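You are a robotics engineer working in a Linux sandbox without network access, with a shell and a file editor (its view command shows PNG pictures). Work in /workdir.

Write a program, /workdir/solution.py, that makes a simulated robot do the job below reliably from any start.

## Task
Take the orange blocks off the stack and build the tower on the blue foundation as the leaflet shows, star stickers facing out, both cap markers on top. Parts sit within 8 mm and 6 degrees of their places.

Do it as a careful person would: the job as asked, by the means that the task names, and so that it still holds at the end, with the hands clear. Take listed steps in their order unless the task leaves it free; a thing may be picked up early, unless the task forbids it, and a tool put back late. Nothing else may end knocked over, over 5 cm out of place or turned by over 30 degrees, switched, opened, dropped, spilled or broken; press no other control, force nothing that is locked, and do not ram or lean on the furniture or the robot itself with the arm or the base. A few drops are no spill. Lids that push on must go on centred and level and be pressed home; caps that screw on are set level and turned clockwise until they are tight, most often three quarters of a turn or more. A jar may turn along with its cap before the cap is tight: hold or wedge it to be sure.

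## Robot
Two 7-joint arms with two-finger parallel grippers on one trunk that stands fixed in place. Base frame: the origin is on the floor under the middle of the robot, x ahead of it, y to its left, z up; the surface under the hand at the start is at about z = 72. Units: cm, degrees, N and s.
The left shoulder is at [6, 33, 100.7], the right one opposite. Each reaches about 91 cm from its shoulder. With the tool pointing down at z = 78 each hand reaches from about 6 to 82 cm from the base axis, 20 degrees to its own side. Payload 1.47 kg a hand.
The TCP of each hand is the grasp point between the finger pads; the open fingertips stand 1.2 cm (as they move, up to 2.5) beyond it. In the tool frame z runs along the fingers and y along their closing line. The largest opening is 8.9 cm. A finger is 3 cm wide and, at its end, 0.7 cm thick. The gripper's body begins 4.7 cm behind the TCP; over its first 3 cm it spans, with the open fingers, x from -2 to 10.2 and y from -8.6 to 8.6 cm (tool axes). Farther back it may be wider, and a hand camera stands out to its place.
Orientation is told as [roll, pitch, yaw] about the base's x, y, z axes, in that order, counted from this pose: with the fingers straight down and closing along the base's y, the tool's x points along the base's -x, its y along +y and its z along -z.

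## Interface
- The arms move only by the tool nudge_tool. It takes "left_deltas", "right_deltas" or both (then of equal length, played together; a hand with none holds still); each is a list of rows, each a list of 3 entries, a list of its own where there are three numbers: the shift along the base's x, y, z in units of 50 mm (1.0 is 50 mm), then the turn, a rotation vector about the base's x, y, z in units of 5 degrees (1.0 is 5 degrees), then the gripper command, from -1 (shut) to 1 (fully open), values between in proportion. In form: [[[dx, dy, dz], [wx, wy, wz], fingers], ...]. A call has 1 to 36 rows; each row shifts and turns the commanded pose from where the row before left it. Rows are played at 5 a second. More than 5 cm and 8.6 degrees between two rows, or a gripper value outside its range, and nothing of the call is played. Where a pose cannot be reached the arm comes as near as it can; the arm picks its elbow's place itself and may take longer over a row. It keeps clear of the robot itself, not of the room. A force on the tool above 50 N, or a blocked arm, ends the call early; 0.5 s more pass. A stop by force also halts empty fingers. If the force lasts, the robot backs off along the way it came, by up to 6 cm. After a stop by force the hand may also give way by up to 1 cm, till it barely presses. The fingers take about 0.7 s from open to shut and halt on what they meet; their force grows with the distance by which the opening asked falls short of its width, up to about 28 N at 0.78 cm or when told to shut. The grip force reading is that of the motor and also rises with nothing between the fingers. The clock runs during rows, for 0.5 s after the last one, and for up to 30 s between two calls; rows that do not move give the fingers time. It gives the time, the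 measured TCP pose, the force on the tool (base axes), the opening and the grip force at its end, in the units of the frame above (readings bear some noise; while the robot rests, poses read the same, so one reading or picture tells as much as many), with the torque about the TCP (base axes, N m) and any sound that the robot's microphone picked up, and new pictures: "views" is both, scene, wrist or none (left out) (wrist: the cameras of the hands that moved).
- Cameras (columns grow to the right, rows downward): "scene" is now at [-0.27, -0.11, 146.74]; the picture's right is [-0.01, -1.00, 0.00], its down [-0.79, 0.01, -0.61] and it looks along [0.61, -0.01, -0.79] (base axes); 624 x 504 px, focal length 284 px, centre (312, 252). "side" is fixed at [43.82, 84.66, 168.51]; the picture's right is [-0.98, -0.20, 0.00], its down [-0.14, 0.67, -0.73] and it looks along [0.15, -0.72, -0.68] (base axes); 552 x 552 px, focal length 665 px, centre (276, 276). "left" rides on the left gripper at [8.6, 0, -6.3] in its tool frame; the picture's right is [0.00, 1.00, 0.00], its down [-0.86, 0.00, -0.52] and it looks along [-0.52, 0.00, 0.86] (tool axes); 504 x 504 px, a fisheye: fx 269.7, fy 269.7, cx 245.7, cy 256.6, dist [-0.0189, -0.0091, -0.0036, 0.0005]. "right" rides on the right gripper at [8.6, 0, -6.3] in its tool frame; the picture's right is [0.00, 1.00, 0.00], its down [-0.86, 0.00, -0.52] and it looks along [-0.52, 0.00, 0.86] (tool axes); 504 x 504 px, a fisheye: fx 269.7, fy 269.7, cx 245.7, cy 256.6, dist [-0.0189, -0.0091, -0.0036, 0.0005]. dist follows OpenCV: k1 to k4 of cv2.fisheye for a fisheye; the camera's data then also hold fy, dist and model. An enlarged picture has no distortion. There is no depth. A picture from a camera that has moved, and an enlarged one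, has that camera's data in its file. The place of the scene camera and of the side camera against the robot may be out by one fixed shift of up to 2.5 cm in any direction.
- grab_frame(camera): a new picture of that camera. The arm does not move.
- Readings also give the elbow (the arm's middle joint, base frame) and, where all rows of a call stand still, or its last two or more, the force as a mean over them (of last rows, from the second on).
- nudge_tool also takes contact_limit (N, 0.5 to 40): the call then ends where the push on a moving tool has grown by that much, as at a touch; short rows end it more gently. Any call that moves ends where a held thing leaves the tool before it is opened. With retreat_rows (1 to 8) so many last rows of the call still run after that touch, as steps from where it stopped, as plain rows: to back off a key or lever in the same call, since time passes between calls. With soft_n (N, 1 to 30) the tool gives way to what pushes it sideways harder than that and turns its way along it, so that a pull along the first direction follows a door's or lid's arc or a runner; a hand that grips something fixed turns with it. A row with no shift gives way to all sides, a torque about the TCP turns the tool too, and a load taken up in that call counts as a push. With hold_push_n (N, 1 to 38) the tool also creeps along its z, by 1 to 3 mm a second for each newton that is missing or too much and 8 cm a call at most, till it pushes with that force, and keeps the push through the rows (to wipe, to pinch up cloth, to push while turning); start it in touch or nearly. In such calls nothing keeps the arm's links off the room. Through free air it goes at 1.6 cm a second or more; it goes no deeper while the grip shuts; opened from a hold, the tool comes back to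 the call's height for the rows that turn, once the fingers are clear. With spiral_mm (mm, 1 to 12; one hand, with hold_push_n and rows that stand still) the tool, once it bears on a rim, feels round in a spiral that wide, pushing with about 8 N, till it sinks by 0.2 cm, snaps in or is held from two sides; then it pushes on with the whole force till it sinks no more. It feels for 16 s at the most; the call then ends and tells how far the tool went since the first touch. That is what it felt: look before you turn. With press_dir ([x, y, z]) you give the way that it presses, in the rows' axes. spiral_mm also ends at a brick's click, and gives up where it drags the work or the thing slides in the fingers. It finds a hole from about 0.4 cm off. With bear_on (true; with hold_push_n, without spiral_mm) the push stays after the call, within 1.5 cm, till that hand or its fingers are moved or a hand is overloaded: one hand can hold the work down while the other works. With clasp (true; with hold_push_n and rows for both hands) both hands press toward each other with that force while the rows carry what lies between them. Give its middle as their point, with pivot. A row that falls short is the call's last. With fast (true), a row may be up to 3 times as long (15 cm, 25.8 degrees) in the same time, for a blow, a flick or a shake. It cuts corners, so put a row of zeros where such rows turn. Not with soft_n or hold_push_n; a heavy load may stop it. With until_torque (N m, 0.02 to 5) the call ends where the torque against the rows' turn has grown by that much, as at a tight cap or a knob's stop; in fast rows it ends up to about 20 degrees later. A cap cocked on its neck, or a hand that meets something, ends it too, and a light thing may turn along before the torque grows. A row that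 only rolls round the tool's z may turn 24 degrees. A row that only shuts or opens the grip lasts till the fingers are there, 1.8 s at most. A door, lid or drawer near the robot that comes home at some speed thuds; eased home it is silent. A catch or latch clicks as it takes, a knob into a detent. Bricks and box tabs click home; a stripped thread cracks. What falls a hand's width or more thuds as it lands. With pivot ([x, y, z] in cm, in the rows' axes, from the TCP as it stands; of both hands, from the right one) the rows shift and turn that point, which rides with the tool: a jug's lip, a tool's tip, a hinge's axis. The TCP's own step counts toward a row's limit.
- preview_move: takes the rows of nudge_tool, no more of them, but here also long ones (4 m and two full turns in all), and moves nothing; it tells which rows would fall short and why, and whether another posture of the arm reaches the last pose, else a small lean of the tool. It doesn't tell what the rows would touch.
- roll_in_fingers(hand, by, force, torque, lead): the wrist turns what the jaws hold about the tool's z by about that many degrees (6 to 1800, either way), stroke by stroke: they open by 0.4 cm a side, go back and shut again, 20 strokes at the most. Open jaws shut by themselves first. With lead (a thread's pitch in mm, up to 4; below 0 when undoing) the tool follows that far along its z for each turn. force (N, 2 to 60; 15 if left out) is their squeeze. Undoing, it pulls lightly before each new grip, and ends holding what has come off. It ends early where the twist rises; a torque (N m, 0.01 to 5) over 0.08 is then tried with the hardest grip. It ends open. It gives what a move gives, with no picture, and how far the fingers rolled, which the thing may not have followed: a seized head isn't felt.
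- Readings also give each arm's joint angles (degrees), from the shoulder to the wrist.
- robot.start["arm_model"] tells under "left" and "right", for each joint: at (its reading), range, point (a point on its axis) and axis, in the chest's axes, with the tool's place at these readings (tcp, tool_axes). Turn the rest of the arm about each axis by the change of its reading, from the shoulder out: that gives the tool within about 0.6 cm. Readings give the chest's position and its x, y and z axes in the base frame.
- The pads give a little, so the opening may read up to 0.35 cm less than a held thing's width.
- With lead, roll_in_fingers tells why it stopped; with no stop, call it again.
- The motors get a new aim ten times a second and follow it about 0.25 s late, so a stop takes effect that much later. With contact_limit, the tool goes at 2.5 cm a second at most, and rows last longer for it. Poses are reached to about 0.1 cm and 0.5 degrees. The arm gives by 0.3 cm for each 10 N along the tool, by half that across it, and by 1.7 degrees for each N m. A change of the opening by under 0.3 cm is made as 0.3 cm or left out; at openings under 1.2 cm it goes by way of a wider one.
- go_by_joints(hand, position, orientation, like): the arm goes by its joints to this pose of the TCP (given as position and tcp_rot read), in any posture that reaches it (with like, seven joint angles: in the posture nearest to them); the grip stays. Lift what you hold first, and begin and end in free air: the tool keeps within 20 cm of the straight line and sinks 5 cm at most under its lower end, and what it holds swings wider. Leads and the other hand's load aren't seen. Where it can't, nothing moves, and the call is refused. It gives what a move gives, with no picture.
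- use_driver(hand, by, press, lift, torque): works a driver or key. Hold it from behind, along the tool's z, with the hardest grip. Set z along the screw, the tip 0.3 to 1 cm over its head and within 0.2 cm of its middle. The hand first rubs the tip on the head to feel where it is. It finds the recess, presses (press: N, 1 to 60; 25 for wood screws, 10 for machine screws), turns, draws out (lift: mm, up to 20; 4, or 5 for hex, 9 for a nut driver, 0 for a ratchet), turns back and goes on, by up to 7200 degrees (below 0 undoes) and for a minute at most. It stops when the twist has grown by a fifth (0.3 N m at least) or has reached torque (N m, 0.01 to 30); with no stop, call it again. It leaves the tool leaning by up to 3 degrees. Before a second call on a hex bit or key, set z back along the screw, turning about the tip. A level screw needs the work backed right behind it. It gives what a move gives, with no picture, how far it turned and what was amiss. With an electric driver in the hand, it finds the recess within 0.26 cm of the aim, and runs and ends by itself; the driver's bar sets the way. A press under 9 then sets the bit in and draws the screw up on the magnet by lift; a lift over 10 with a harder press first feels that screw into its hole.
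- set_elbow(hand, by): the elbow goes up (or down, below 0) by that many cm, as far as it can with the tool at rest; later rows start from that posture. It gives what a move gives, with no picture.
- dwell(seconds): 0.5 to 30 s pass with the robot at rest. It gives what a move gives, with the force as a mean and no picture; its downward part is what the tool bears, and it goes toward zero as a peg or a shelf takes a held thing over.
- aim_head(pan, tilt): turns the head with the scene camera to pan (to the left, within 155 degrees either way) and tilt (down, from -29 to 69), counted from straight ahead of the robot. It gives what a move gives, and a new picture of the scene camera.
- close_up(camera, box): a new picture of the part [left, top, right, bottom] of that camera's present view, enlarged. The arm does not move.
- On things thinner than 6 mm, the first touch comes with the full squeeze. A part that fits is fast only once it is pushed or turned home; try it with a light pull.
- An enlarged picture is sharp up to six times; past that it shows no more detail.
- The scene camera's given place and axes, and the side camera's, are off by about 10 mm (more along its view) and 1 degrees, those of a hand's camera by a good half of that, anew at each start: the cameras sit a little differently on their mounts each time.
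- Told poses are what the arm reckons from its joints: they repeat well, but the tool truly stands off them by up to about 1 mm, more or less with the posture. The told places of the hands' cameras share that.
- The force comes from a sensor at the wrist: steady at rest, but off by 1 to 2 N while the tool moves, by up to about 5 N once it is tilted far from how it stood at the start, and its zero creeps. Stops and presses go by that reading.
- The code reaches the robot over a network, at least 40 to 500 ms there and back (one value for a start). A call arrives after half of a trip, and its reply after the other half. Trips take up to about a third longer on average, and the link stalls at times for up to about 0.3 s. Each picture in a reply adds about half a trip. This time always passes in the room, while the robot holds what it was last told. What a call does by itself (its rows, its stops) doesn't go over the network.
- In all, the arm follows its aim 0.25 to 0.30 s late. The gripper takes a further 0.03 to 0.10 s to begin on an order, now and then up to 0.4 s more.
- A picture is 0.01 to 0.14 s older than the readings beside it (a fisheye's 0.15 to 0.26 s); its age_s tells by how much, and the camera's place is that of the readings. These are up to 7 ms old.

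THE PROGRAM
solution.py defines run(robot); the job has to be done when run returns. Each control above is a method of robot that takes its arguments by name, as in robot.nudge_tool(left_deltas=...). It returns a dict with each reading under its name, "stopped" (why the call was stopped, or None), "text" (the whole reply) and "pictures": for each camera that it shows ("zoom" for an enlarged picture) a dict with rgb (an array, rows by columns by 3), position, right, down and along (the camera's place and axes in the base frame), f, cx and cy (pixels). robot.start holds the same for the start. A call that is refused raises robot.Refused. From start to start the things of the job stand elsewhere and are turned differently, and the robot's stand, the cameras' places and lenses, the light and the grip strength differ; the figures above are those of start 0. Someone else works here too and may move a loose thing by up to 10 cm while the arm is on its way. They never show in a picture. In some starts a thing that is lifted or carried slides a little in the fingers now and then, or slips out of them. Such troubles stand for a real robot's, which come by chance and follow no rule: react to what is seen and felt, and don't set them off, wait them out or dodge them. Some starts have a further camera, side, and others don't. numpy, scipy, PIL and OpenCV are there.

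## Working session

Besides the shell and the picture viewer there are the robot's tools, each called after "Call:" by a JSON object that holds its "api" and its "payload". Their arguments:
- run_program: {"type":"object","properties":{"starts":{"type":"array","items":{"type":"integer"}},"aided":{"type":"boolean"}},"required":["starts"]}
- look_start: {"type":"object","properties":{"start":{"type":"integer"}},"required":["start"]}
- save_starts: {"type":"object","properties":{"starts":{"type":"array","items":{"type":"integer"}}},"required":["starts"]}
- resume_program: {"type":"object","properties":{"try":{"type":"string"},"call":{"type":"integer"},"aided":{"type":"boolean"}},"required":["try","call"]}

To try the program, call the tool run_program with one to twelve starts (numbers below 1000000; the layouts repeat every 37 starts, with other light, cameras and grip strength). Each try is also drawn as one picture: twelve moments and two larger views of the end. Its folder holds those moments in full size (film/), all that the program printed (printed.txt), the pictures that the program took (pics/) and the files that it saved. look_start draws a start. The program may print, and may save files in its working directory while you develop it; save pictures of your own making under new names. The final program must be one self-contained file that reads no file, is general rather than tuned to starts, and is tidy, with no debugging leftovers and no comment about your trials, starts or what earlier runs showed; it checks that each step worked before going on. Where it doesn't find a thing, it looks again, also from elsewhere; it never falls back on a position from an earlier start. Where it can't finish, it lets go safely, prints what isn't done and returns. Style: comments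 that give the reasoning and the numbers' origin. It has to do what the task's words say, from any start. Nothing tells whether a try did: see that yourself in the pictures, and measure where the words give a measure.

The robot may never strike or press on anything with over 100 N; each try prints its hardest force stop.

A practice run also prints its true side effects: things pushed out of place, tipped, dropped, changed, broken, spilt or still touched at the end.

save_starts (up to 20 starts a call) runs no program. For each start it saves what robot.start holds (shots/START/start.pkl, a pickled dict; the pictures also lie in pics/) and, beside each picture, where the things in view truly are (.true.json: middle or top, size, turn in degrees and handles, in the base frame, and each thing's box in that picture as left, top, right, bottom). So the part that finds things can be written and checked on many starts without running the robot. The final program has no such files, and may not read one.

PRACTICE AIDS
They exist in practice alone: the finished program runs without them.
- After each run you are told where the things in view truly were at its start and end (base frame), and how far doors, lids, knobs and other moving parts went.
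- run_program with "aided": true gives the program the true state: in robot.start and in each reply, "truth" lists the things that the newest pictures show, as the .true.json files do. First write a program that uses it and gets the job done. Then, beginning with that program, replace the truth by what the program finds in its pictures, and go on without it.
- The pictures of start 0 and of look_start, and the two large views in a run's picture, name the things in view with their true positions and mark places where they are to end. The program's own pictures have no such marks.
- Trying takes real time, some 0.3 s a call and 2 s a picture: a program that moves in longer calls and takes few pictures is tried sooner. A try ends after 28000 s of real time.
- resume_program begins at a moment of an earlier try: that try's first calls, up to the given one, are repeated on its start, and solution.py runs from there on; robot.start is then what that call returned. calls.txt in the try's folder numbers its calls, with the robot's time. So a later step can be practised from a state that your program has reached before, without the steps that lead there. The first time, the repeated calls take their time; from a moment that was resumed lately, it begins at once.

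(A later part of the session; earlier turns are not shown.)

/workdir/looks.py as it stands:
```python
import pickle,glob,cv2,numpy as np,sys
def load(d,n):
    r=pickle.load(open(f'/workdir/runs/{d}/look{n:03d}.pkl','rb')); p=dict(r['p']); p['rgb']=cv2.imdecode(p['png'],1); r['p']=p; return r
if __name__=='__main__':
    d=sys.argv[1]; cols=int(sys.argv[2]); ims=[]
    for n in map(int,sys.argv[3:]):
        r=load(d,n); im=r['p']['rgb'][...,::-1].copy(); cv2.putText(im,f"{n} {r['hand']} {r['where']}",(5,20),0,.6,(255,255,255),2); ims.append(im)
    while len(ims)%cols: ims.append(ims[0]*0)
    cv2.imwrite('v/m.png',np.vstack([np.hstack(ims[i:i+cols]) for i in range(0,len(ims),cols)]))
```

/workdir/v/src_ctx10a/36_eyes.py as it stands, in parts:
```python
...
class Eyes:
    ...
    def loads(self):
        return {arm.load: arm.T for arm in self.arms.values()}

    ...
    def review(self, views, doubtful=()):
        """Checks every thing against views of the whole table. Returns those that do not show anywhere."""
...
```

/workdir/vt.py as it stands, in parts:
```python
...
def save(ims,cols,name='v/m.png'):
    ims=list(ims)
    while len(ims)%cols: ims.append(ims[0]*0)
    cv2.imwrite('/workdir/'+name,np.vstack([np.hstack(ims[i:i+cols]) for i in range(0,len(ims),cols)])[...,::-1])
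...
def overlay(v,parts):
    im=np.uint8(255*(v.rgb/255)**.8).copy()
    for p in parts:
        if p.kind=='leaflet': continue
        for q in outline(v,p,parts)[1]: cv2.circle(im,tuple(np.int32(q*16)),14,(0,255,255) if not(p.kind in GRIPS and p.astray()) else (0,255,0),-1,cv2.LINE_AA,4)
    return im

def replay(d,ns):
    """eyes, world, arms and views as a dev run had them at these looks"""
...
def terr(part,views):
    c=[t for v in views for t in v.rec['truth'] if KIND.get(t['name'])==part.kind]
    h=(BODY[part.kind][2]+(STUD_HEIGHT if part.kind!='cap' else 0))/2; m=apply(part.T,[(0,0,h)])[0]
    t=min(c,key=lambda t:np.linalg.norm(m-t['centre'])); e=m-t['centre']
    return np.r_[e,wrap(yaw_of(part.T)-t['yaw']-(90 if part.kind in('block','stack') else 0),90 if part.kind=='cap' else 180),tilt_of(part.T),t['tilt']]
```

View /workdir/v/m.png

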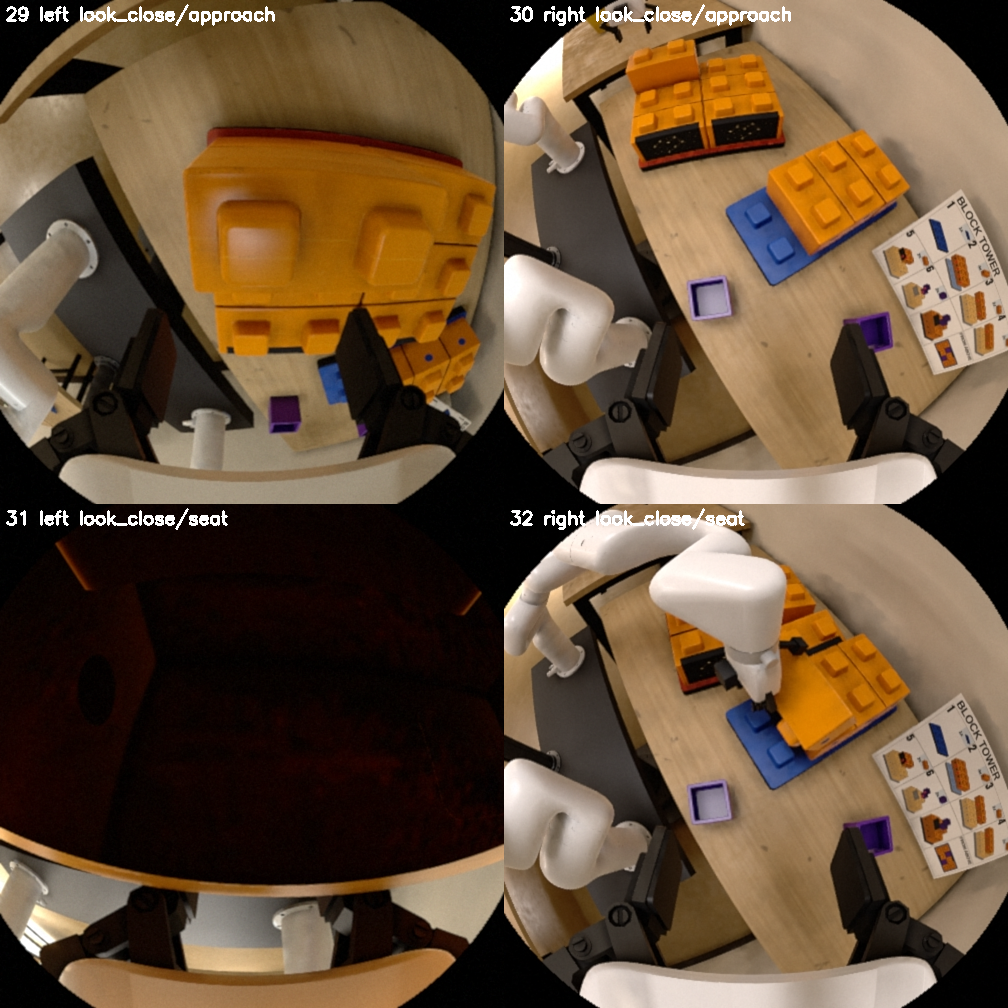

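```bash
cd /workdir && cat > t60.py <<'E'
import json,sys,numpy as np
# t60.py RUN a b : tool and tilted parts by call
L=[json.loads(l) for l in open(f'runs/{sys.argv[1]}/log.jsonl')]
for r in L[int(sys.argv[2])-1:int(sys.argv[3])]:
    q=r['reply']; hs=[k.split('_')[0] for k in r['args'] if k.endswith('deltas')] or ([r['args']['hand']] if 'hand' in r['args'] else [])
    if not hs: continue
    h=hs[0]; print(r['n'],h[0],r['call'][:5],len(r['args'].get(h+'_deltas',[])),np.round(q[h+'_position'],1).tolist(),np.round(q[h+'_tcp_rot']).tolist(),'F',q[h+'_contact_force'],'g',q[h+'_finger_gap'],[(t[1],t[2],t[3]) for t in q['truth'] if t[3]>2 and 'leaf' not in t[0]],(q['stopped'] or '')[:40])
E
python3 t60.py 023_start423 205 218; echo; python3 t60.py 023_start423 240 253; echo;  python3 t60.py 023_start423 350 363; echo; python3 t60.py 023_start423 385 398; echo; python3 t60.py 023_start427 251 262
```

```text
205 r nudge 11 [23.3, -6.0, 79.2] [-1.0, 70.0, 151.0] F [-0.4, 0.3, 1.3] g 7.4 [([34.6, -17.8, 78.1], -28.0, 110)] 
208 r nudge 23 [31.2, -10.3, 75.6] [0.0, 71.0, 152.0] F [-0.7, 0.1, 1.2] g 7.4 [([34.6, -17.8, 78.1], -28.0, 110)] 
209 r nudge 2 [31.1, -10.4, 75.6] [0.0, 71.0, 152.0] F [-0.8, 0.1, 1.4] g 5.22 [([34.5, -17.9, 78.1], -28.0, 111)] 
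210 r nudge 13 [31.2, -10.4, 85.6] [0.0, 71.0, 152.0] F [-0.5, -0.1, -0.9] g 5.22 [([34.8, -18.1, 85.4], 150.0, 77)] 
211 r nudge 30 [53.5, -0.7, 107.9] [0.0, 0.0, 79.0] F [0.1, 0.0, -1.5] g 5.22 [([48.1, -1.7, 101.3], 78.0, 6)] 
212 r nudge 23 [53.5, -0.7, 101.1] [0.0, 0.0, 79.0] F [0.2, -0.1, -0.7] g 5.22 [([48.1, -1.8, 94.6], 78.0, 6)] stopped in row 18 (right hand): the forc
213 r nudge 2 [53.5, -0.7, 101.1] [0.0, 0.0, 79.0] F [0.0, -0.1, 0.7] g 7.44 [([39.3, -12.6, 79.2], 115.0, 77)] 
214 r nudge 9 [53.4, -0.7, 110.5] [0.0, 0.0, 79.0] F [0.2, -0.3, 0.5] g 7.44 [([39.3, -12.6, 79.2], 115.0, 77)] 
215 r go_by 0 [34.0, -44.0, 126.0] [0.0, 45.0, -120.0] F [-1.1, -0.5, 2.7] g 7.44 [([39.3, -12.6, 79.2], 115.0, 77)] 
216 l go_by 0 [30.0, 52.0, 124.0] [0.0, 35.0, 150.0] F [0.1, 0.0, 0.1] g 8.88 [([39.3, -12.6, 79.2], 115.0, 77)] 
218 l go_by 0 [52.0, 42.0, 124.0] [0.0, 40.0, 110.0] F [-0.4, -0.1, 0.3] g 8.88 [([39.3, -12.6, 79.2], 115.0, 77)] 

242 r nudge 22 [44.5, -19.2, 81.5] [-6.0, -37.0, 97.0] F [-1.3, -0.7, 2.4] g 7.4 [([39.3, -12.6, 79.2], 115.0, 77)] 
243 r nudge 2 [44.5, -19.2, 81.5] [-6.0, -37.0, 97.0] F [-2.1, -0.3, 2.8] g 5.14 [([39.3, -12.5, 79.2], 115.0, 77)] 
244 r nudge 13 [44.5, -19.1, 91.5] [-7.0, -36.0, 97.0] F [-1.2, -0.7, 0.4] g 5.14 [([39.5, -13.6, 87.1], 100.0, 48)] 
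245 r nudge 24 [45.5, 11.5, 107.8] [-0.0, -0.0, 168.0] F [0.0, -0.1, -1.6] g 5.14 [([42.2, 6.9, 101.2], 169.0, 11)] 
246 r nudge 23 [45.4, 11.5, 101.7] [-0.0, -0.0, 168.0] F [-0.2, -0.3, -1.2] g 5.07 [([42.5, 7.0, 94.7], 169.0, 7)] stopped in row 17 (right hand): the forc
247 r nudge 2 [45.4, 11.5, 101.7] [-0.0, -0.0, 168.0] F [-0.1, -0.3, 0.6] g 7.4 [([23.8, 9.1, 77.0], -5.0, 90)] 
248 r nudge 9 [45.4, 11.5, 111.2] [-0.0, -0.0, 168.0] F [-0.3, -0.3, 0.2] g 7.4 [([23.8, 9.1, 77.0], -5.0, 90)] 
249 r nudge 2 [44.4, 10.3, 111.2] [-0.0, 0.0, 168.0] F [0.0, -0.3, 0.5] g 7.4 [([23.8, 9.1, 77.0], -5.0, 90)] 
250 r go_by 0 [34.0, -44.0, 126.0] [0.0, 45.0, -120.0] F [-1.1, -0.8, 2.6] g 7.4 [([23.8, 9.1, 77.0], -5.0, 90)] 
251 l go_by 0 [34.0, 44.0, 126.0] [0.0, 45.0, 120.0] F [-0.1, -0.2, 0.0] g 8.88 [([23.8, 9.1, 77.0], -5.0, 90)] 
253 l go_by 0 [42.0, 44.0, 124.0] [0.0, 0.0, -60.0] F [-0.4, -0.2, -0.1] g 8.88 [([23.8, 9.1, 77.0], -5.0, 90)] 

350 r nudge 10 [10.0, 6.9, 85.2] [-0.0, -40.0, -12.0] F [-0.5, -0.8, 1.1] g 7.4 [([23.8, 9.1, 77.0], -5.0, 90)] 
353 r nudge 23 [15.9, 5.6, 77.8] [0.0, -40.0, -12.0] F [-1.0, -0.8, 0.9] g 7.4 [([23.8, 9.1, 77.0], -5.0, 90)] 
354 r nudge 2 [15.9, 5.6, 77.8] [0.0, -40.0, -12.0] F [-1.2, -1.5, 3.7] g 5.25 [([23.8, 9.1, 77.1], 0.0, 90)] 
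355 r nudge 13 [15.9, 5.6, 87.7] [-0.0, -40.0, -12.0] F [-0.6, -0.9, -1.5] g 5.25 [([23.0, 9.2, 84.6], 169.0, 58)] 
356 r nudge 27 [43.4, 1.3, 107.8] [0.0, 0.0, -102.0] F [-0.7, -0.7, -1.9] g 5.25 [([47.9, -2.2, 101.4], 79.0, 17)] 
357 r nudge 23 [43.4, 1.3, 101.6] [0.0, 0.0, -101.0] F [-0.5, -0.7, -1.5] g 5.25 [([47.9, -2.2, 95.2], 79.0, 16)] stopped in row 16 (right hand): the forc
358 r nudge 2 [43.4, 1.3, 101.6] [0.0, 0.0, -101.0] F [-0.5, -0.8, 0.3] g 7.36 [([36.7, -19.7, 79.9], -165.0, 87)] 
359 r nudge 9 [43.4, 1.4, 111.0] [0.0, 0.0, -101.0] F [-0.6, -0.6, 0.2] g 7.36 [([36.3, -20.2, 79.8], -155.0, 90)] 
360 r go_by 0 [34.0, -44.1, 126.0] [0.0, 45.0, -120.0] F [-1.9, -1.1, 2.2] g 7.36 [([36.3, -20.2, 79.8], -155.0, 90)] 
361 l go_by 0 [34.0, 44.0, 126.0] [0.0, 45.0, 120.0] F [0.1, 0.1, 0.0] g 8.88 [([36.3, -20.2, 79.8], -155.0, 90)] 
363 l go_by 0 [42.0, 44.0, 124.0] [0.0, 0.0, -60.0] F [-0.3, 0.1, -0.1] g 8.88 [([36.3, -20.2, 79.8], -155.0, 90)] 

387 r nudge 22 [43.5, -24.4, 81.9] [-22.0, -38.0, 130.0] F [-1.6, -1.1, 2.5] g 7.36 [([36.3, -20.2, 79.8], -155.0, 90)] 
388 r nudge 2 [43.5, -24.4, 81.9] [-22.0, -38.0, 130.0] F [-1.8, -1.3, 3.0] g 5.22 [([36.3, -20.2, 79.8], -155.0, 90)] 
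389 r nudge 13 [43.4, -24.5, 91.9] [-22.0, -38.0, 130.0] F [-1.5, -1.0, 0.2] g 5.22 [([37.2, -20.6, 87.5], 142.0, 60)] 
390 r nudge 23 [45.5, 11.5, 107.8] [0.0, 0.0, 168.0] F [-0.5, -0.7, -1.7] g 5.22 [([41.8, 7.0, 101.4], 169.0, 16)] 
391 r nudge 23 [45.4, 11.4, 101.7] [-0.0, 0.0, 169.0] F [-0.5, -0.8, -1.5] g 5.22 [([41.9, 7.0, 95.2], 169.0, 15)] stopped in row 16 (right hand): the forc
392 r nudge 2 [45.4, 11.4, 101.7] [-0.0, 0.0, 169.0] F [-0.4, -0.8, 0.3] g 7.4 [([22.1, 12.5, 78.2], -117.0, 89)] 
393 r nudge 9 [45.4, 11.5, 111.1] [-0.0, 0.0, 169.0] F [-0.4, -0.8, 0.3] g 7.4 [([22.2, 12.4, 78.2], -124.0, 89)] 
394 r nudge 2 [44.4, 10.3, 111.2] [-0.0, 0.0, 169.0] F [-0.5, -0.6, 0.3] g 7.4 [([22.5, 12.0, 78.2], -180.0, 83)] 
395 r go_by 0 [34.0, -44.0, 126.0] [0.0, 45.0, -120.0] F [-1.8, -1.0, 2.4] g 7.4 [([22.5, 12.0, 78.2], -180.0, 83)] 
396 l go_by 0 [30.0, 52.0, 124.0] [0.0, 35.0, 150.0] F [0.1, 0.1, 0.1] g 8.88 [([22.6, 12.0, 78.2], -180.0, 83)] 
398 l go_by 0 [52.1, 41.9, 124.1] [0.0, 40.0, 110.0] F [0.0, 0.0, 0.2] g 8.88 [([22.6, 12.0, 78.2], -180.0, 83)] 

251 l nudge 7 [57.2, -2.0, 117.1] [0.0, 50.0, -178.0] F [0.4, -0.2, 2.4] g 7.36 [] 
252 l go_by 0 [59.8, 24.8, 117.1] [0.0, 40.0, -96.0] F [1.1, -0.4, 0.2] g 7.36 [] 
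253 l nudge 10 [64.0, 21.2, 95.2] [0.0, 40.0, -96.0] F [1.0, -0.6, 0.3] g 7.36 [] 
256 l nudge 19 [64.4, 24.0, 88.2] [0.0, 40.0, -96.0] F [1.2, -0.6, 0.3] g 7.36 [] 
257 l nudge 2 [64.4, 24.0, 88.2] [0.0, 40.0, -96.0] F [1.2, -0.5, 0.3] g 5.29 [] 
258 l nudge 5 [64.4, 23.9, 91.8] [-0.0, 40.0, -96.0] F [1.2, -0.1, -1.9] g 5.29 [] 
259 l nudge 2 [64.4, 24.0, 91.9] [-0.0, 40.0, -96.0] F [1.4, -0.3, -1.7] g 5.29 [] 
260 l nudge 20 [63.7, 18.3, 95.1] [-0.0, 40.0, -110.0] F [1.2, -0.6, 0.1] g 0.0 [([66.7, 11.8, 79.7], -89.0, 58)] stopped in row 7 (left hand): the held t
261 l nudge 9 [62.1, 18.8, 117.1] [-0.0, 40.0, -110.0] F [1.3, -0.6, 0.6] g 0.0 [([66.7, 11.8, 79.7], -89.0, 58)] 
262 l nudge 2 [62.1, 18.7, 117.2] [-0.0, 40.0, -109.0] F [1.2, -0.7, 0.8] g 8.88 [([66.7, 11.8, 79.7], -89.0, 58)] 
```

```bash
cd /workdir && python3 looks.py 023_start427 2 99 101 104 106; cat t39.py; cat vt.py | head -80
```

```text
"""why is there no plan for a stray: t39.py RUN:look"""
from vt import *
import collections
for a in sys.argv[1:]:
    d,n=a.split(':'); N=len(glob.glob(f'runs/{d}/look*.pkl')); n=int(n) if n else N
    E,w,views=replay(d,(n,)); st=pickle.load(open(f"shots/{int(d.split('start')[1])%37}/start.pkl",'rb')); P=Planner(w,{h:Reach(st,h) for h in HANDS}); P.recount()
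    p=[p for p in w.parts if p.kind in GRIPS and p.astray()][-1]; w.settle(p); o=w.obstacles(p); G=FALLEN_GRIPS[p.kind][:,0]
    print(a,p.kind,p.middle(),'top faces',p.T[:3,2],'x',p.T[:3,0],'table spots',len(P.flat_spots(p)),len(P.flat_spots(p,90)))
    for h in HANDS:
        R=P.reach[h]; tools=p.T@G['T']; off=stand_off(p.T,G); over=raised(tools,SWING)
        t=[tools[:,2,2]<-.3,R.spare(tools)>=0,R.spare(off)>=0,R.spare(over)>=0,R.clear(tools,body_points(7.4),o,.8),R.clear(tools,finger_points(7.4),o,.1),R.clear(off,hand_points(7.4),o,.1)]
        ok=np.isfinite(P.strain(h,p,G,p.T,o)); print('  ',h,np.cumprod(t,0).sum(1),[(int(g['lean']),round(g['width'],1)) for g in G[ok]])
    t0=time.time(); c=P.tidy(p,next(s for s in P.slots if not s.part)); print('  ->',c and (c.hand,c.grip['lean'],c.grip['width'],c.spot.seated()[:3,3],tilt_of(c.spot.seated())),f'{time.time()-t0:.0f}s')
"""offline vision test helpers"""
import os,glob,pickle,sys,time,types
for f in sorted(glob.glob('/workdir/src/*.py')):
    if f.split('/')[-1]<'50': exec(compile(open(f).read(),f,'exec'))
from looks import load
KIND={'practice block':'block','starred practice block':'block','cap marker':'cap','foundation plate':'foundation','stack plate':'stack','leaflet':'leaflet'}
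def true_pose(t,like=None):
    k=KIND[t['name']]; yaw=t['yaw']+(90 if k in('block','stack','leaflet') else 0)
    if like is not None: yaw=yaw_of(like)+wrap(yaw-yaw_of(like),90 if k=='cap' else 180)
    return upright(t['centre'][0],t['centre'][1],t['centre'][2]-t['size'][2]/2,yaw)
START=pickle.load(open('/workdir/shots/0/start.pkl','rb'))
REACH={h:Reach(START,h) for h in HANDS}
def fake_arms(r):
    A={}
    for h in HANDS:
        d=r.get('arms',{}).get(h) or (dict(T=r['T'],gap=r['gap'],angles=None,held=None,load=None) if h==r['hand'] else dict(T=upright(0,0,300),gap=8.9,angles=None,held=None,load=None))
        if d['angles'] is None: d['angles']=np.array([0,-60,0,170,0,0,0.])
        A[h]=types.SimpleNamespace(hand=h,reach=REACH[h],**d)
    return A[r['hand']],A[HANDS[r['hand']=='left']]
def view_of(r,cams):
    h=r['hand']
    if h not in cams: cams[h]=Camera(r['p'])
    v=View(r['p'],cams[h],*fake_arms(r)); v.rec=r; v.hand=h; return v
PAL=np.array([(128,128,128),(255,160,0),(0,80,255),(160,0,255),(255,0,0),(0,0,0),(255,255,150),(0,90,0)],np.uint8)
def save(ims,cols,name='v/m.png'):
    ims=list(ims)
    while len(ims)%cols: ims.append(ims[0]*0)
    cv2.imwrite('/workdir/'+name,np.vstack([np.hstack(ims[i:i+cols]) for i in range(0,len(ims),cols)])[...,::-1])
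def true_world(recs):
    w=World(); seen={}
    for r in recs:
        for t in r['truth']: seen[(t['name'],tuple(t['centre']))]=t
    for t in seen.values():
        k=KIND[t['name']]; q=Part(k,true_pose(t,np.eye(4)),t['name'].startswith('star')); w.parts.append(q)
        if k in('foundation','stack'): setattr(w,k,q)
        if k in('foundation','stack'): q.T[2,3]=72
        q.true=q.T.copy()
    return w
def draw(v,found,S=1,gamma=.7):
    im=cv2.resize(np.uint8(255*(v.rgb/255)**gamma),None,fx=S,fy=S,interpolation=cv2.INTER_CUBIC)
    for view,part,m in found:
        if view is v:
            miss=misses(v,part,m)[0]/m['pixel_size']
            for k,e in zip(m,miss):
                c=(255,0,255) if k['trust']==0 else (255,0,0) if abs(e)>1.5 else (0,255,255) if k['alike'] else (0,255,0)
                cv2.circle(im,tuple(np.int32(((k['pixel']+.5)*S-.5)*16)),12*S//1,c,-1,cv2.LINE_AA,4)
    return im
def err(A,B):
    E=inverse(B)@A; return np.r_[E[:3,3],turn_vector(E[:3,:3])]
np.set_printoptions(precision=2,suppress=True,linewidth=170)
def rec_world(r):
    """the world as the aided run knew it at this look, corrected by the look's truth; the held part at its true place"""
    w=World()
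    for k,T,s in r['parts']:
        q=Part(k,T.copy(),s); w.parts.append(q)
        if k in('foundation','stack'): setattr(w,k,q)
    for h,a in r.get('arms',{}).items():
        if a['load'] is not None: w.parts[a['load']].T=a['T']@a['held']; w.held=w.parts[a['load']]
    for q in w.parts:
        c=[t for t in r['truth'] if KIND[t['name']]==q.kind and t['tilt']<2 and np.linalg.norm(true_pose(t)[:3,3]-q.T[:3,3])<2.5]
        if c: q.T=true_pose(c[0],q.T)
        if q.kind in('foundation','stack'): q.T[2,3]=72
        q.true=q.T.copy(); q.known=bool(c)
    return w
def cams_for(d):
    M=pickle.load(open('/workdir/v/'+os.environ.get('MOUNTS','mounts')+'.pkl','rb'))[d]; cams={}
    for n in (1,6):
        r=load(d,n); cams[r['hand']]=Camera(r['p']); cams[r['hand']].mount=M[r['hand']]
    return cams

class FakeEyes(Eyes):
    def __init__(s,w=None,cams=None):
        Eyes.__init__(s,None,w or World(),{}); s.cameras=cams if cams is not None else {}
def overlay(v,parts):
    im=np.uint8(255*(v.rgb/255)**.8).copy()
    for p in parts:
        if p.kind=='leaflet': continue
        for q in outline(v,p,parts)[1]: cv2.circle(im,tuple(np.int32(q*16)),14,(0,255,255) if not(p.kind in GRIPS and p.astray()) else (0,255,0),-1,cv2.LINE_AA,4)
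    return im
```

View /workdir/v/m.png

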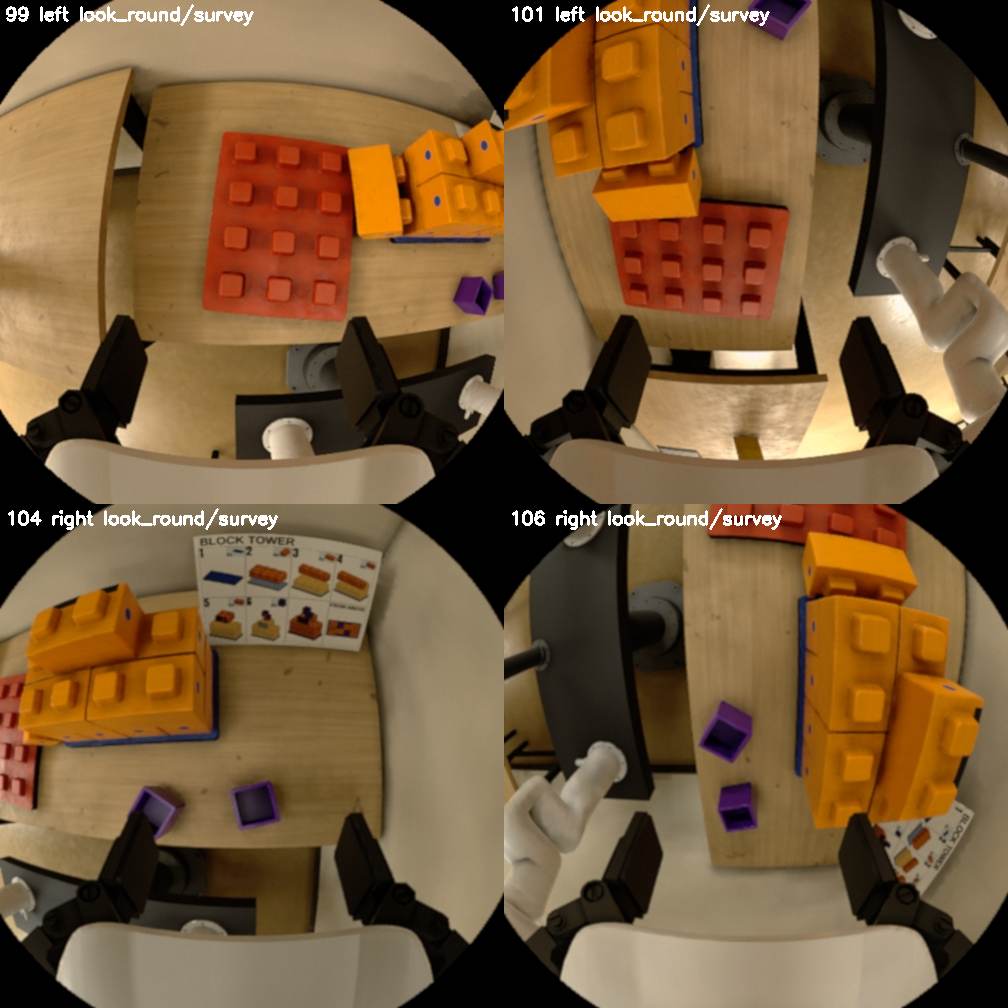

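```bash
cd /workdir && for s in 420 426 428; do echo == $s; grep -B4 -A4 "Looking" runs/023_start$s/out.txt | cut -c1-170; done; grep -c "turned in the fingers" runs/0{16,17,18,19,20,21,22,23}*/out.txt | grep -v ":0"
```

```text
== 420
   [10] review, missing [] 7.3s
       foundation [ 45.4 -31.9  72. ] err -0.05 -0.01 -0.05 yaw -0.3 tilt 0/0 on None  
t=42 call 22 next: right cap [ 79.3 -28.2  72. ] lean 0 w 0.8 tip 0.0 -> ('rest', array([58.6, -2.8, 72. ]), 0) 9.2s
   [12] confirm cap ok err 0.04 0.04 0.00 yaw -0.6 tilt 0/0 0.80/107 grp 0.80 0.6s
Looking again, as the grip on a cap failed.
   [22] review, missing [] 13.1s
       foundation [ 45.4 -31.9  72. ] err -0.05 -0.01 -0.05 yaw -0.3 tilt 0/0 on None  
t=122 call 54 next: right cap [ 86.1 -34.4  72. ] lean 30 w 0.8 tip 0.0 -> ('rest', array([58.6, -2.8, 72. ]), 0) 10.3s
   [24] confirm cap ok err -0.09 0.01 0.00 yaw -0.0 tilt 0/0 0.98/92 grp 0.98 0.7s
--
   [84] review, missing [] 8.4s
       foundation [ 45.4 -31.9  72. ] err -0.05 -0.01 -0.05 yaw -0.3 tilt 0/0 on None  
t=508 call 222 next: right block [53.  32.4 75. ] lean 40 w 5.3 tip 0 -> step 4, block 2 1.7s
   [86] confirm block ok err 0.14 -0.15 0.05 yaw -0.1 tilt 0/0 0.90/116 grp 0.87 1.0s
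Looking again, as the block has no free path.
   [88] confirm stack ok err 0.04 -0.10 -0.05 yaw -0.2 tilt 0/0 0.82/96 grp 0.85 0.9s
   [88] grip ok err 0.00 -0.11 0.12 yaw -0.2 tilt 0/0 0.85/80 grp 0.85 gap 5.28 0.3s
      touch 2.07 above goal; stopped in row 16 (right hand): the force on the tool change
   [90] confirm block ok err 0.21 -0.07 0.05 yaw 0.0 tilt 0/0 0.96/117 grp 0.90 0.9s
== 426
       foundation [ 50.5 -22.7  72. ] err 0.03 0.05 -0.05 yaw 0.3 tilt 0/0 on None  
t=568 call 288 next: right cap [ 46.6 -48.4  72. ] lean 0 w 0.8 tip 0 -> step 6, front cap 0.6s
   [112] confirm cap ok err -0.13 0.05 0.00 yaw 0.6 tilt 0/0 0.75/52 grp 0.75 1.1s
      touch 2.9 above goal; stopped in row 16 (right hand): the force on the tool change
Looking again, as the grip on a cap failed.
   [122] review, missing [] 16.8s
       foundation [ 50.5 -22.7  72. ] err 0.03 0.05 -0.05 yaw 0.3 tilt 0/0 on None  
t=624 call 319 next: right cap [ 59.1 -61.5  72. ] lean 0 w 0.8 tip 0 -> step 6, front cap 0.7s
   [124] confirm cap ok err 0.06 -0.25 0.00 yaw 0.1 tilt 0/0 0.72/50 grp 0.72 0.9s
== 428
       block [49.6 42.1 75. ] err -1.18 -0.46 0.05 yaw 0.4 tilt 0/0 BIG on stack  
       foundation [54.6 -1.5 72. ] err -0.01 -0.04 -0.05 yaw -0.3 tilt 0/0 on None  
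t=262 call 116 next: left block [49.6 42.1 75. ] lean 0 w 5.3 tip 0 -> step 3, block 2 1.6s
   [46] confirm block FAILED err -1.26 -0.53 0.05 yaw 0.5 tilt 0/0 BIG 0.22/59 grp 0.63 1.2s
Looking again, as the block does not show where it should.
   [56] review, missing [] 28.8s
       foundation [54.6 -1.5 72. ] err -0.01 -0.04 -0.05 yaw -0.3 tilt 0/0 on None  
       block [53.7 42.4 79.4] err -1.18 -0.46 2.92 yaw 2.4 tilt 40/0 BIG on None astray [  59.   -0. -161.]
t=328 call 144 next: left block [53.7 42.4 79.4] lean 20 w 5.3 tip 0.0 -> ('rest', array([50.6, 42.2, 75. ]), 0) 3.1s
   [58] confirm block ok err -0.62 -0.43 2.51 yaw 1.7 tilt 43/0 BIG 0.52/72 grp 0.52 0.6s
Looking again, as the grip on a block failed.
   [68] review, missing [] 23.3s
       foundation [54.6 -1.5 72. ] err -0.01 -0.04 -0.05 yaw -0.3 tilt 0/0 on None  
t=426 call 176 next: left block [71.2 45.1 75. ] lean 0 w 5.3 tip 0 -> step 3, block 2 1.3s
   [70] confirm block ok err 0.06 -0.52 0.05 yaw -0.2 tilt 0/0 BIG 0.88/39 grp 0.77 1.1s
```

```bash
cd /workdir && cat offfall.py mkres.py; sed -n 80,140p vt.py; cat offplan.py
```

```text
import sys
src=open('/workdir/offplan.py').read(); exec(src[:src.index("if __name__")])
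seed=int(sys.argv[1]); rng=np.random.default_rng(seed)
for trial in range(int(sys.argv[2])):
    i=int(rng.integers(37)); st=pickle.load(open(f'/workdir/shots/{i}/start.pkl','rb')); w=world(i)
    P=Planner(w,{h:Reach(st,h) for h in HANDS})
    kind=rng.choice(['block','cap']); n=int(rng.integers(0,10)) if kind=='block' else 10
    blocks=sorted([p for p in w.parts if p.kind=='block'],key=lambda p:(p.starred,-p.T[2,3]))
    for slot,b in zip(P.slots[:n],blocks): Spot(w.foundation,slot.T,slot).receive(b)
    part=blocks[n] if kind=='block' else [p for p in w.parts if p.kind=='cap'][0]
    how=rng.choice(['side','down','end'] if kind=='block' else ['side','down'],p=[.5,.35,.15] if kind=='block' else [.65,.35])
    R={'side':turn([90*rng.choice([-1,1]),0,0]),'down':turn([180,0,0]),'end':turn([0,90,0])}[how]
    a,b=part.T[:2,3],w.foundation.T[:2,3]
    for k in range(2000):
        xy=a+(b-a)*rng.uniform(0,1)+rng.normal(size=2)*(10+k/50)
        T=upright(*xy,0,rng.uniform(0,360))@pose(R); pts=apply(T,part.skin()); T=raised(T,TABLE-pts[:,2].min())
        if 25<xy[0]<85 and abs(xy[1])<65 and w.obstacles(part).lift_needed(pts*(1,1,0)+(0,0,TABLE+1),0.5)<0: break
    part.T,part.plate,part.handled=T,None,True
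    out=''; t0=time.time()
    for m in range(4):
        c=P.next_carry()
        if c is None: out+=' NONE'; break
        out+=tag(c)+('' if c.part is part else '(other)')+f'[{tilt_of(c.spot.seated()):.0f}]'; c.spot.receive(c.part)
        if c.part is part and not part.astray(): break
    print(i,kind,how,'n',n,T[:2,3].round(),out,'OK' if not part.astray() else 'FAIL',f'{time.time()-t0:.0f}s',flush=True)
"""mkres.py RUN LOOK: appends a resume hook (world as at that look) to a dev build"""
import sys,pickle,base64,subprocess
from looks import load
d,n=sys.argv[1],int(sys.argv[2]); r=load(d,n); st=pickle.load(open(f"shots/{int(d.split('start')[1])%37}/start.pkl",'rb'))
data=dict(parts=[(k,T.tolist(),s) for k,T,s in r['parts']],plates=r['plates'],handled=r['handled'],mounts={h:m.tolist() for h,m in r['mounts'].items()},
          start={k:st[k] for k in('arm_model','chest axes','chest position')})
subprocess.run(['./build.sh','dev'])
open('solution.py','a').write(f'''
_R={data!r}
_init=Job.__init__
def _init2(s,robot):
    robot.start={{**_R['start'],**robot.dwell(seconds=0.5)}}; _init(s,robot); w=s.world
    w.parts=[Part(k,np.array(T),st) for k,T,st in _R['parts']]
    for q,p,h in zip(w.parts,_R['plates'],_R['handled']):
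        q.plate=None if p is None else w.parts[p]; q.handled=h
        if q.kind in('stack','foundation'): setattr(w,q.kind,q); w.surveyed[q]=q.T
    for h,a in s.arms.items(): s.eyes.look(a); s.eyes.cameras[h].mount=np.array(_R['mounts'][h])
    s.eyes.calibrated=True; w.note_walls(); s.planner.recount()
Job.__init__=_init2
def _build(s):
    for k in range({int(sys.argv[3]) if len(sys.argv)>3 else 5}):
        c=s.planner.next_carry()
        if c is None: break
        s.carry_out(c)
        if not any(p.kind in GRIPS and p.astray() for p in s.world.parts): break
Job.build=_build
''')
print('call',r['call']-1)

def replay(d,ns):
    """eyes, world, arms and views as a dev run had them at these looks"""
    recs=[load(d,n) for n in ns]; r=recs[0]; w=World()
    for k,T,s in r['parts']:
        q=Part(k,T.copy(),s); w.parts.append(q)
        if k in('foundation','stack'): setattr(w,k,q)
    for q,p,h in zip(w.parts,r['plates'],r['handled']): q.plate=None if p is None else w.parts[p]; q.handled=h
    E=FakeEyes(w); E.calibrated=True
    if w.parts: w.note_walls()
    for q in recs:
        if q['hand'] not in E.cameras: E.cameras[q['hand']]=Camera(q['p']); E.cameras[q['hand']].mount=q['mounts'][q['hand']]
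    views=[view_of(q,E.cameras) for q in recs]
    E.arms={a.hand:a for a in fake_arms(r)}
    for a in E.arms.values(): a.load=None if a.load is None else w.parts[a.load]
    if len(views)==2: views[1].slack*=5
    return E,w,views
def terr(part,views):
    c=[t for v in views for t in v.rec['truth'] if KIND.get(t['name'])==part.kind]
    h=(BODY[part.kind][2]+(STUD_HEIGHT if part.kind!='cap' else 0))/2; m=apply(part.T,[(0,0,h)])[0]
    t=min(c,key=lambda t:np.linalg.norm(m-t['centre'])); e=m-t['centre']
    return np.r_[e,wrap(yaw_of(part.T)-t['yaw']-(90 if part.kind in('block','stack') else 0),90 if part.kind=='cap' else 180),tilt_of(part.T),t['tilt']]
import sys,time,pickle
for f in ('10_head.py','20_motion.py','22_joints.py','25_arm.py','40_plan.py'): exec(compile(open(f'/workdir/src/{f}').read(),f,'exec'))
from truth import layout
def world(i):
    L=layout(i); w=World()
    fx,fy,fa=L['found']; fa=wrap(fa+90,180)-90
    w.foundation=Part('foundation',upright(fx,fy,72,fa)); w.stack=Part('stack',upright(*L['stack'][:2],72,L['stack'][2]))
    w.parts=[w.foundation,w.stack]
    for x in (-1,1):
        for y in (-1,0,1):
            for l in (0,1)[:1+(y>=0)]:
                w.parts.append(Part('block',w.stack.T@upright(x*PITCH,y*PITCH,3+l*LAYER),y<0,w.stack))
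    for c in L['caps']: w.parts.append(Part('cap',upright(c[0],c[1],72,c[2])))
    if i==34: w.parts.append(Part('leaflet',upright(80.6,-54,72)))
    else: w.parts.append(Part('leaflet',upright(95,-75,72)))
    w.note_walls(); w.surveyed={p:p.T for p in (w.stack,w.foundation)}
    return w
def tag(c):
    return f" {c.hand[0].upper()}{c.grip['lean']:.0f}"+(f't{abs(c.spot.tip)}' if c.spot.tip else '')+('' if c.spot.slot else '>')
if __name__=='__main__':
  for i in [int(a) for a in sys.argv[1:]] or range(37):
    st=pickle.load(open(f'/workdir/shots/{i}/start.pkl','rb')); w=world(i); t0=time.time()
    P=Planner(w,{h:Reach(st,h) for h in HANDS}); out=''
    for n in range(30):
        c=P.next_carry()
        if c is None: break
        out+=tag(c); c.spot.receive(c.part)
    print(i,out,'' if all(s.part for s in P.slots) else 'FAIL',f'{time.time()-t0:.1f}s',flush=True)
```

```bash
cd /workdir && sed -n 1,36p runs/023_start428/out.txt | cut -c1-150; cat > t61.py <<'E'
"""t61.py RUN a b [overlay looks]: replay a review"""
from vt import *
d=sys.argv[1]; ns=range(int(sys.argv[2]),int(sys.argv[3])+1)
E,w,views=replay(d,ns)
for v in views: v.slack=0.06
w.surveyed={p:p.T for p in (w.stack,w.foundation)}
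def show():
    for p in w.parts:
        if p.kind!='leaflet':
            try: print('  ',p.kind,p.T[:3,3],terr(p,views),p.plate and p.plate.kind)
            except ValueError: pass
show(); 
save([overlay(v,w.parts) for v in views if v.rec is not None][:6],3,'v/m0.png')
doubt=[w.parts[int(k)] for k in sys.argv[4:]]
t0=time.time(); print('missing',[p.kind for p in E.review(views,doubt)],time.time()-t0); show()
save([overlay(v,w.parts) for v in views][:6],3)
E
export OMP_NUM_THREADS=1; python3 t61.py 023_start428 35 44
```

```text
   [10] review, missing [] 7.9s
       block [49.7 42.  75. ] err -1.13 -0.64 0.05 yaw 0.1 tilt 0/0 BIG on stack  
       foundation [54.6 -1.5 72. ] err -0.01 -0.04 -0.05 yaw -0.3 tilt 0/0 on None  
t=43 call 22 next: left block [50.7 42.4 85.2] lean 20 w 5.3 tip 0 -> step 2, block 4 2.9s
   [12] confirm block ok err 0.00 -0.24 0.05 yaw -0.1 tilt 0/0 0.72/38 grp 0.78 1.0s
   [14] confirm foundation ok err 0.03 -0.09 -0.05 yaw -0.2 tilt 0/0 0.82/138 grp 0.82 0.8s
   [14] grip ok err 0.01 0.08 0.02 yaw -0.1 tilt 0/0 0.85/115 grp 0.85 gap 5.23 0.3s
      touch 2.06 above goal; stopped in row 13 (left hand): the force on the tool changed
   [16] confirm block ok err -0.09 -0.05 0.05 yaw -0.1 tilt 0/0 0.95/141 grp 0.85 0.8s
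t=105 call 40 next: left block [71.  45.3 85.2] lean 0 w 5.3 tip 0 -> step 2, block 3 0.7s
   [18] confirm block ok err -0.10 -0.17 0.05 yaw 0.4 tilt 0/0 0.87/63 grp 0.71 1.0s
   [20] confirm foundation ok err -0.02 -0.14 -0.05 yaw -0.3 tilt 0/0 0.79/104 grp 0.88 0.8s
   [20] grip ok err 0.01 0.02 0.09 yaw -0.1 tilt 0/0 0.61/94 grp 0.61 gap 5.23 0.4s
      touch 2.15 above goal; stopped in row 16 (left hand): the force on the tool changed
   [22] confirm block ok err -0.09 -0.06 0.05 yaw -0.6 tilt 0/0 0.89/77 grp 0.86 0.8s
t=142 call 57 next: left block [49.4 52.6 85.2] lean 0 w 5.3 tip 0 -> step 2, block 2 0.4s
   [24] confirm block ok err 0.04 -0.17 0.05 yaw 0.7 tilt 0/0 0.86/74 grp 0.76 0.7s
   [26] confirm foundation ok err 0.00 -0.18 -0.05 yaw -0.3 tilt 0/0 0.70/81 grp 0.86 0.8s
   [26] grip ok err 0.05 0.01 0.07 yaw -0.0 tilt 0/0 0.69/79 grp 0.69 gap 5.26 0.4s
      touch 2.16 above goal; stopped in row 16 (left hand): the force on the tool changed
   [28] confirm block ok err -0.07 -0.09 0.05 yaw -0.4 tilt 0/0 0.83/79 grp 0.82 0.7s
t=183 call 75 next: left block [69.6 55.5 85.2] lean 0 w 5.3 tip 0 -> step 2, block 1 0.3s
   [30] confirm block ok err -0.12 -0.15 0.05 yaw -0.4 tilt 0/0 0.87/84 grp 0.75 0.8s
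   [32] confirm foundation ok err -0.01 -0.18 -0.05 yaw -0.2 tilt 0/0 0.64/67 grp 0.84 0.9s
   [32] grip ok err -0.04 -0.04 0.13 yaw -0.0 tilt 0/0 0.73/97 grp 0.73 gap 5.26 0.4s
      touch 2.1 above goal; stopped in row 17 (left hand): the force on the tool changed
   [34] confirm block ok err -0.11 -0.12 0.05 yaw -0.1 tilt 0/0 0.82/88 grp 0.84 0.8s
   [44] review, missing [] 8.1s
       block [49.6 42.1 75. ] err -1.18 -0.46 0.05 yaw 0.4 tilt 0/0 BIG on stack  
       foundation [54.6 -1.5 72. ] err -0.01 -0.04 -0.05 yaw -0.3 tilt 0/0 on None  
t=262 call 116 next: left block [49.6 42.1 75. ] lean 0 w 5.3 tip 0 -> step 3, block 2 1.6s
   [46] confirm block FAILED err -1.26 -0.53 0.05 yaw 0.5 tilt 0/0 BIG 0.22/59 grp 0.63 1.2s
Looking again, as the block does not show where it should.
   [56] review, missing [] 28.8s
       foundation [54.6 -1.5 72. ] err -0.01 -0.04 -0.05 yaw -0.3 tilt 0/0 on None  
       block [53.7 42.4 79.4] err -1.18 -0.46 2.92 yaw 2.4 tilt 40/0 BIG on None astray [  59.   -0. -161.]
   block [52.13 32.29 75.  ] [-0.17 -0.01  0.05  0.05  0.    0.  ] stack
   block [49.67 41.96 75.  ] [-1.13 -0.64  0.05  0.11  0.    0.  ] stack
   block [49.35 52.5  75.  ] [ 0.05 -0.3   0.05 -0.23  0.    0.  ] stack
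   block [72.7 35.2 75. ] [-0.   -0.1   0.05  0.25  0.    0.  ] stack
   block [71.03 45.07 75.  ] [-0.17 -0.43  0.05  0.09  0.    0.  ] stack
   block [69.58 55.27 75.  ] [-0.22 -0.43  0.05  0.09  0.    0.  ] stack
   block [ 65.69 -12.42  75.  ] [-0.11  0.08  0.05  0.    0.    0.  ] foundation
   block [50.85  2.02 75.  ] [-0.05  0.12  0.05 -0.35  0.    0.  ] foundation
   block [58.2  -5.21 75.  ] [-0.1   0.09  0.05 -0.37  0.    0.  ] foundation
   block [43.66  9.26 75.  ] [-0.04  0.16  0.05 -0.16  0.    0.  ] foundation
   foundation [54.59 -1.54 72.  ] [-0.01 -0.04 -0.05 -0.27  0.    0.  ] None
   cap [ 62.06 -32.65  72.  ] [-0.04 -0.05  0.   -1.01  0.    0.  ] None
   cap [ 46.32 -32.56  72.  ] [ 0.02 -0.06  0.   -0.93  0.    0.  ] None
missing [] 8.217273235321045
   block [52.26 32.3  75.  ] [-0.04 -0.    0.05 -0.06  0.    0.  ] stack
   block [49.62 42.14 75.  ] [-1.18 -0.46  0.05  0.45  0.    0.  ] stack
   block [49.39 52.65 75.  ] [ 0.09 -0.15  0.05 -0.03  0.    0.  ] stack
   block [72.64 35.19 75.  ] [-0.06 -0.11  0.05  0.13  0.    0.  ] stack
   block [71.18 45.15 75.  ] [-0.02 -0.35  0.05 -0.07  0.    0.  ] stack
   block [69.71 55.6  75.  ] [-0.09 -0.1   0.05  0.15  0.    0.  ] stack
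   block [ 65.73 -12.54  75.  ] [-0.07 -0.04  0.05  0.21  0.    0.  ] foundation
   block [50.94  1.79 75.  ] [ 0.04 -0.11  0.05 -0.35  0.    0.  ] foundation
   block [58.31 -5.43 75.  ] [ 0.01 -0.13  0.05 -0.58  0.    0.  ] foundation
   block [43.73  9.04 75.  ] [ 0.03 -0.06  0.05  0.02  0.    0.  ] foundation
   foundation [54.59 -1.54 72.  ] [-0.01 -0.04 -0.05 -0.27  0.    0.  ] None
   cap [ 62.08 -32.61  72.  ] [-0.02 -0.01  0.   -0.46  0.    0.  ] None
   cap [ 46.32 -32.59  72.  ] [ 0.02 -0.09  0.   -0.56  0.    0.  ] None
```

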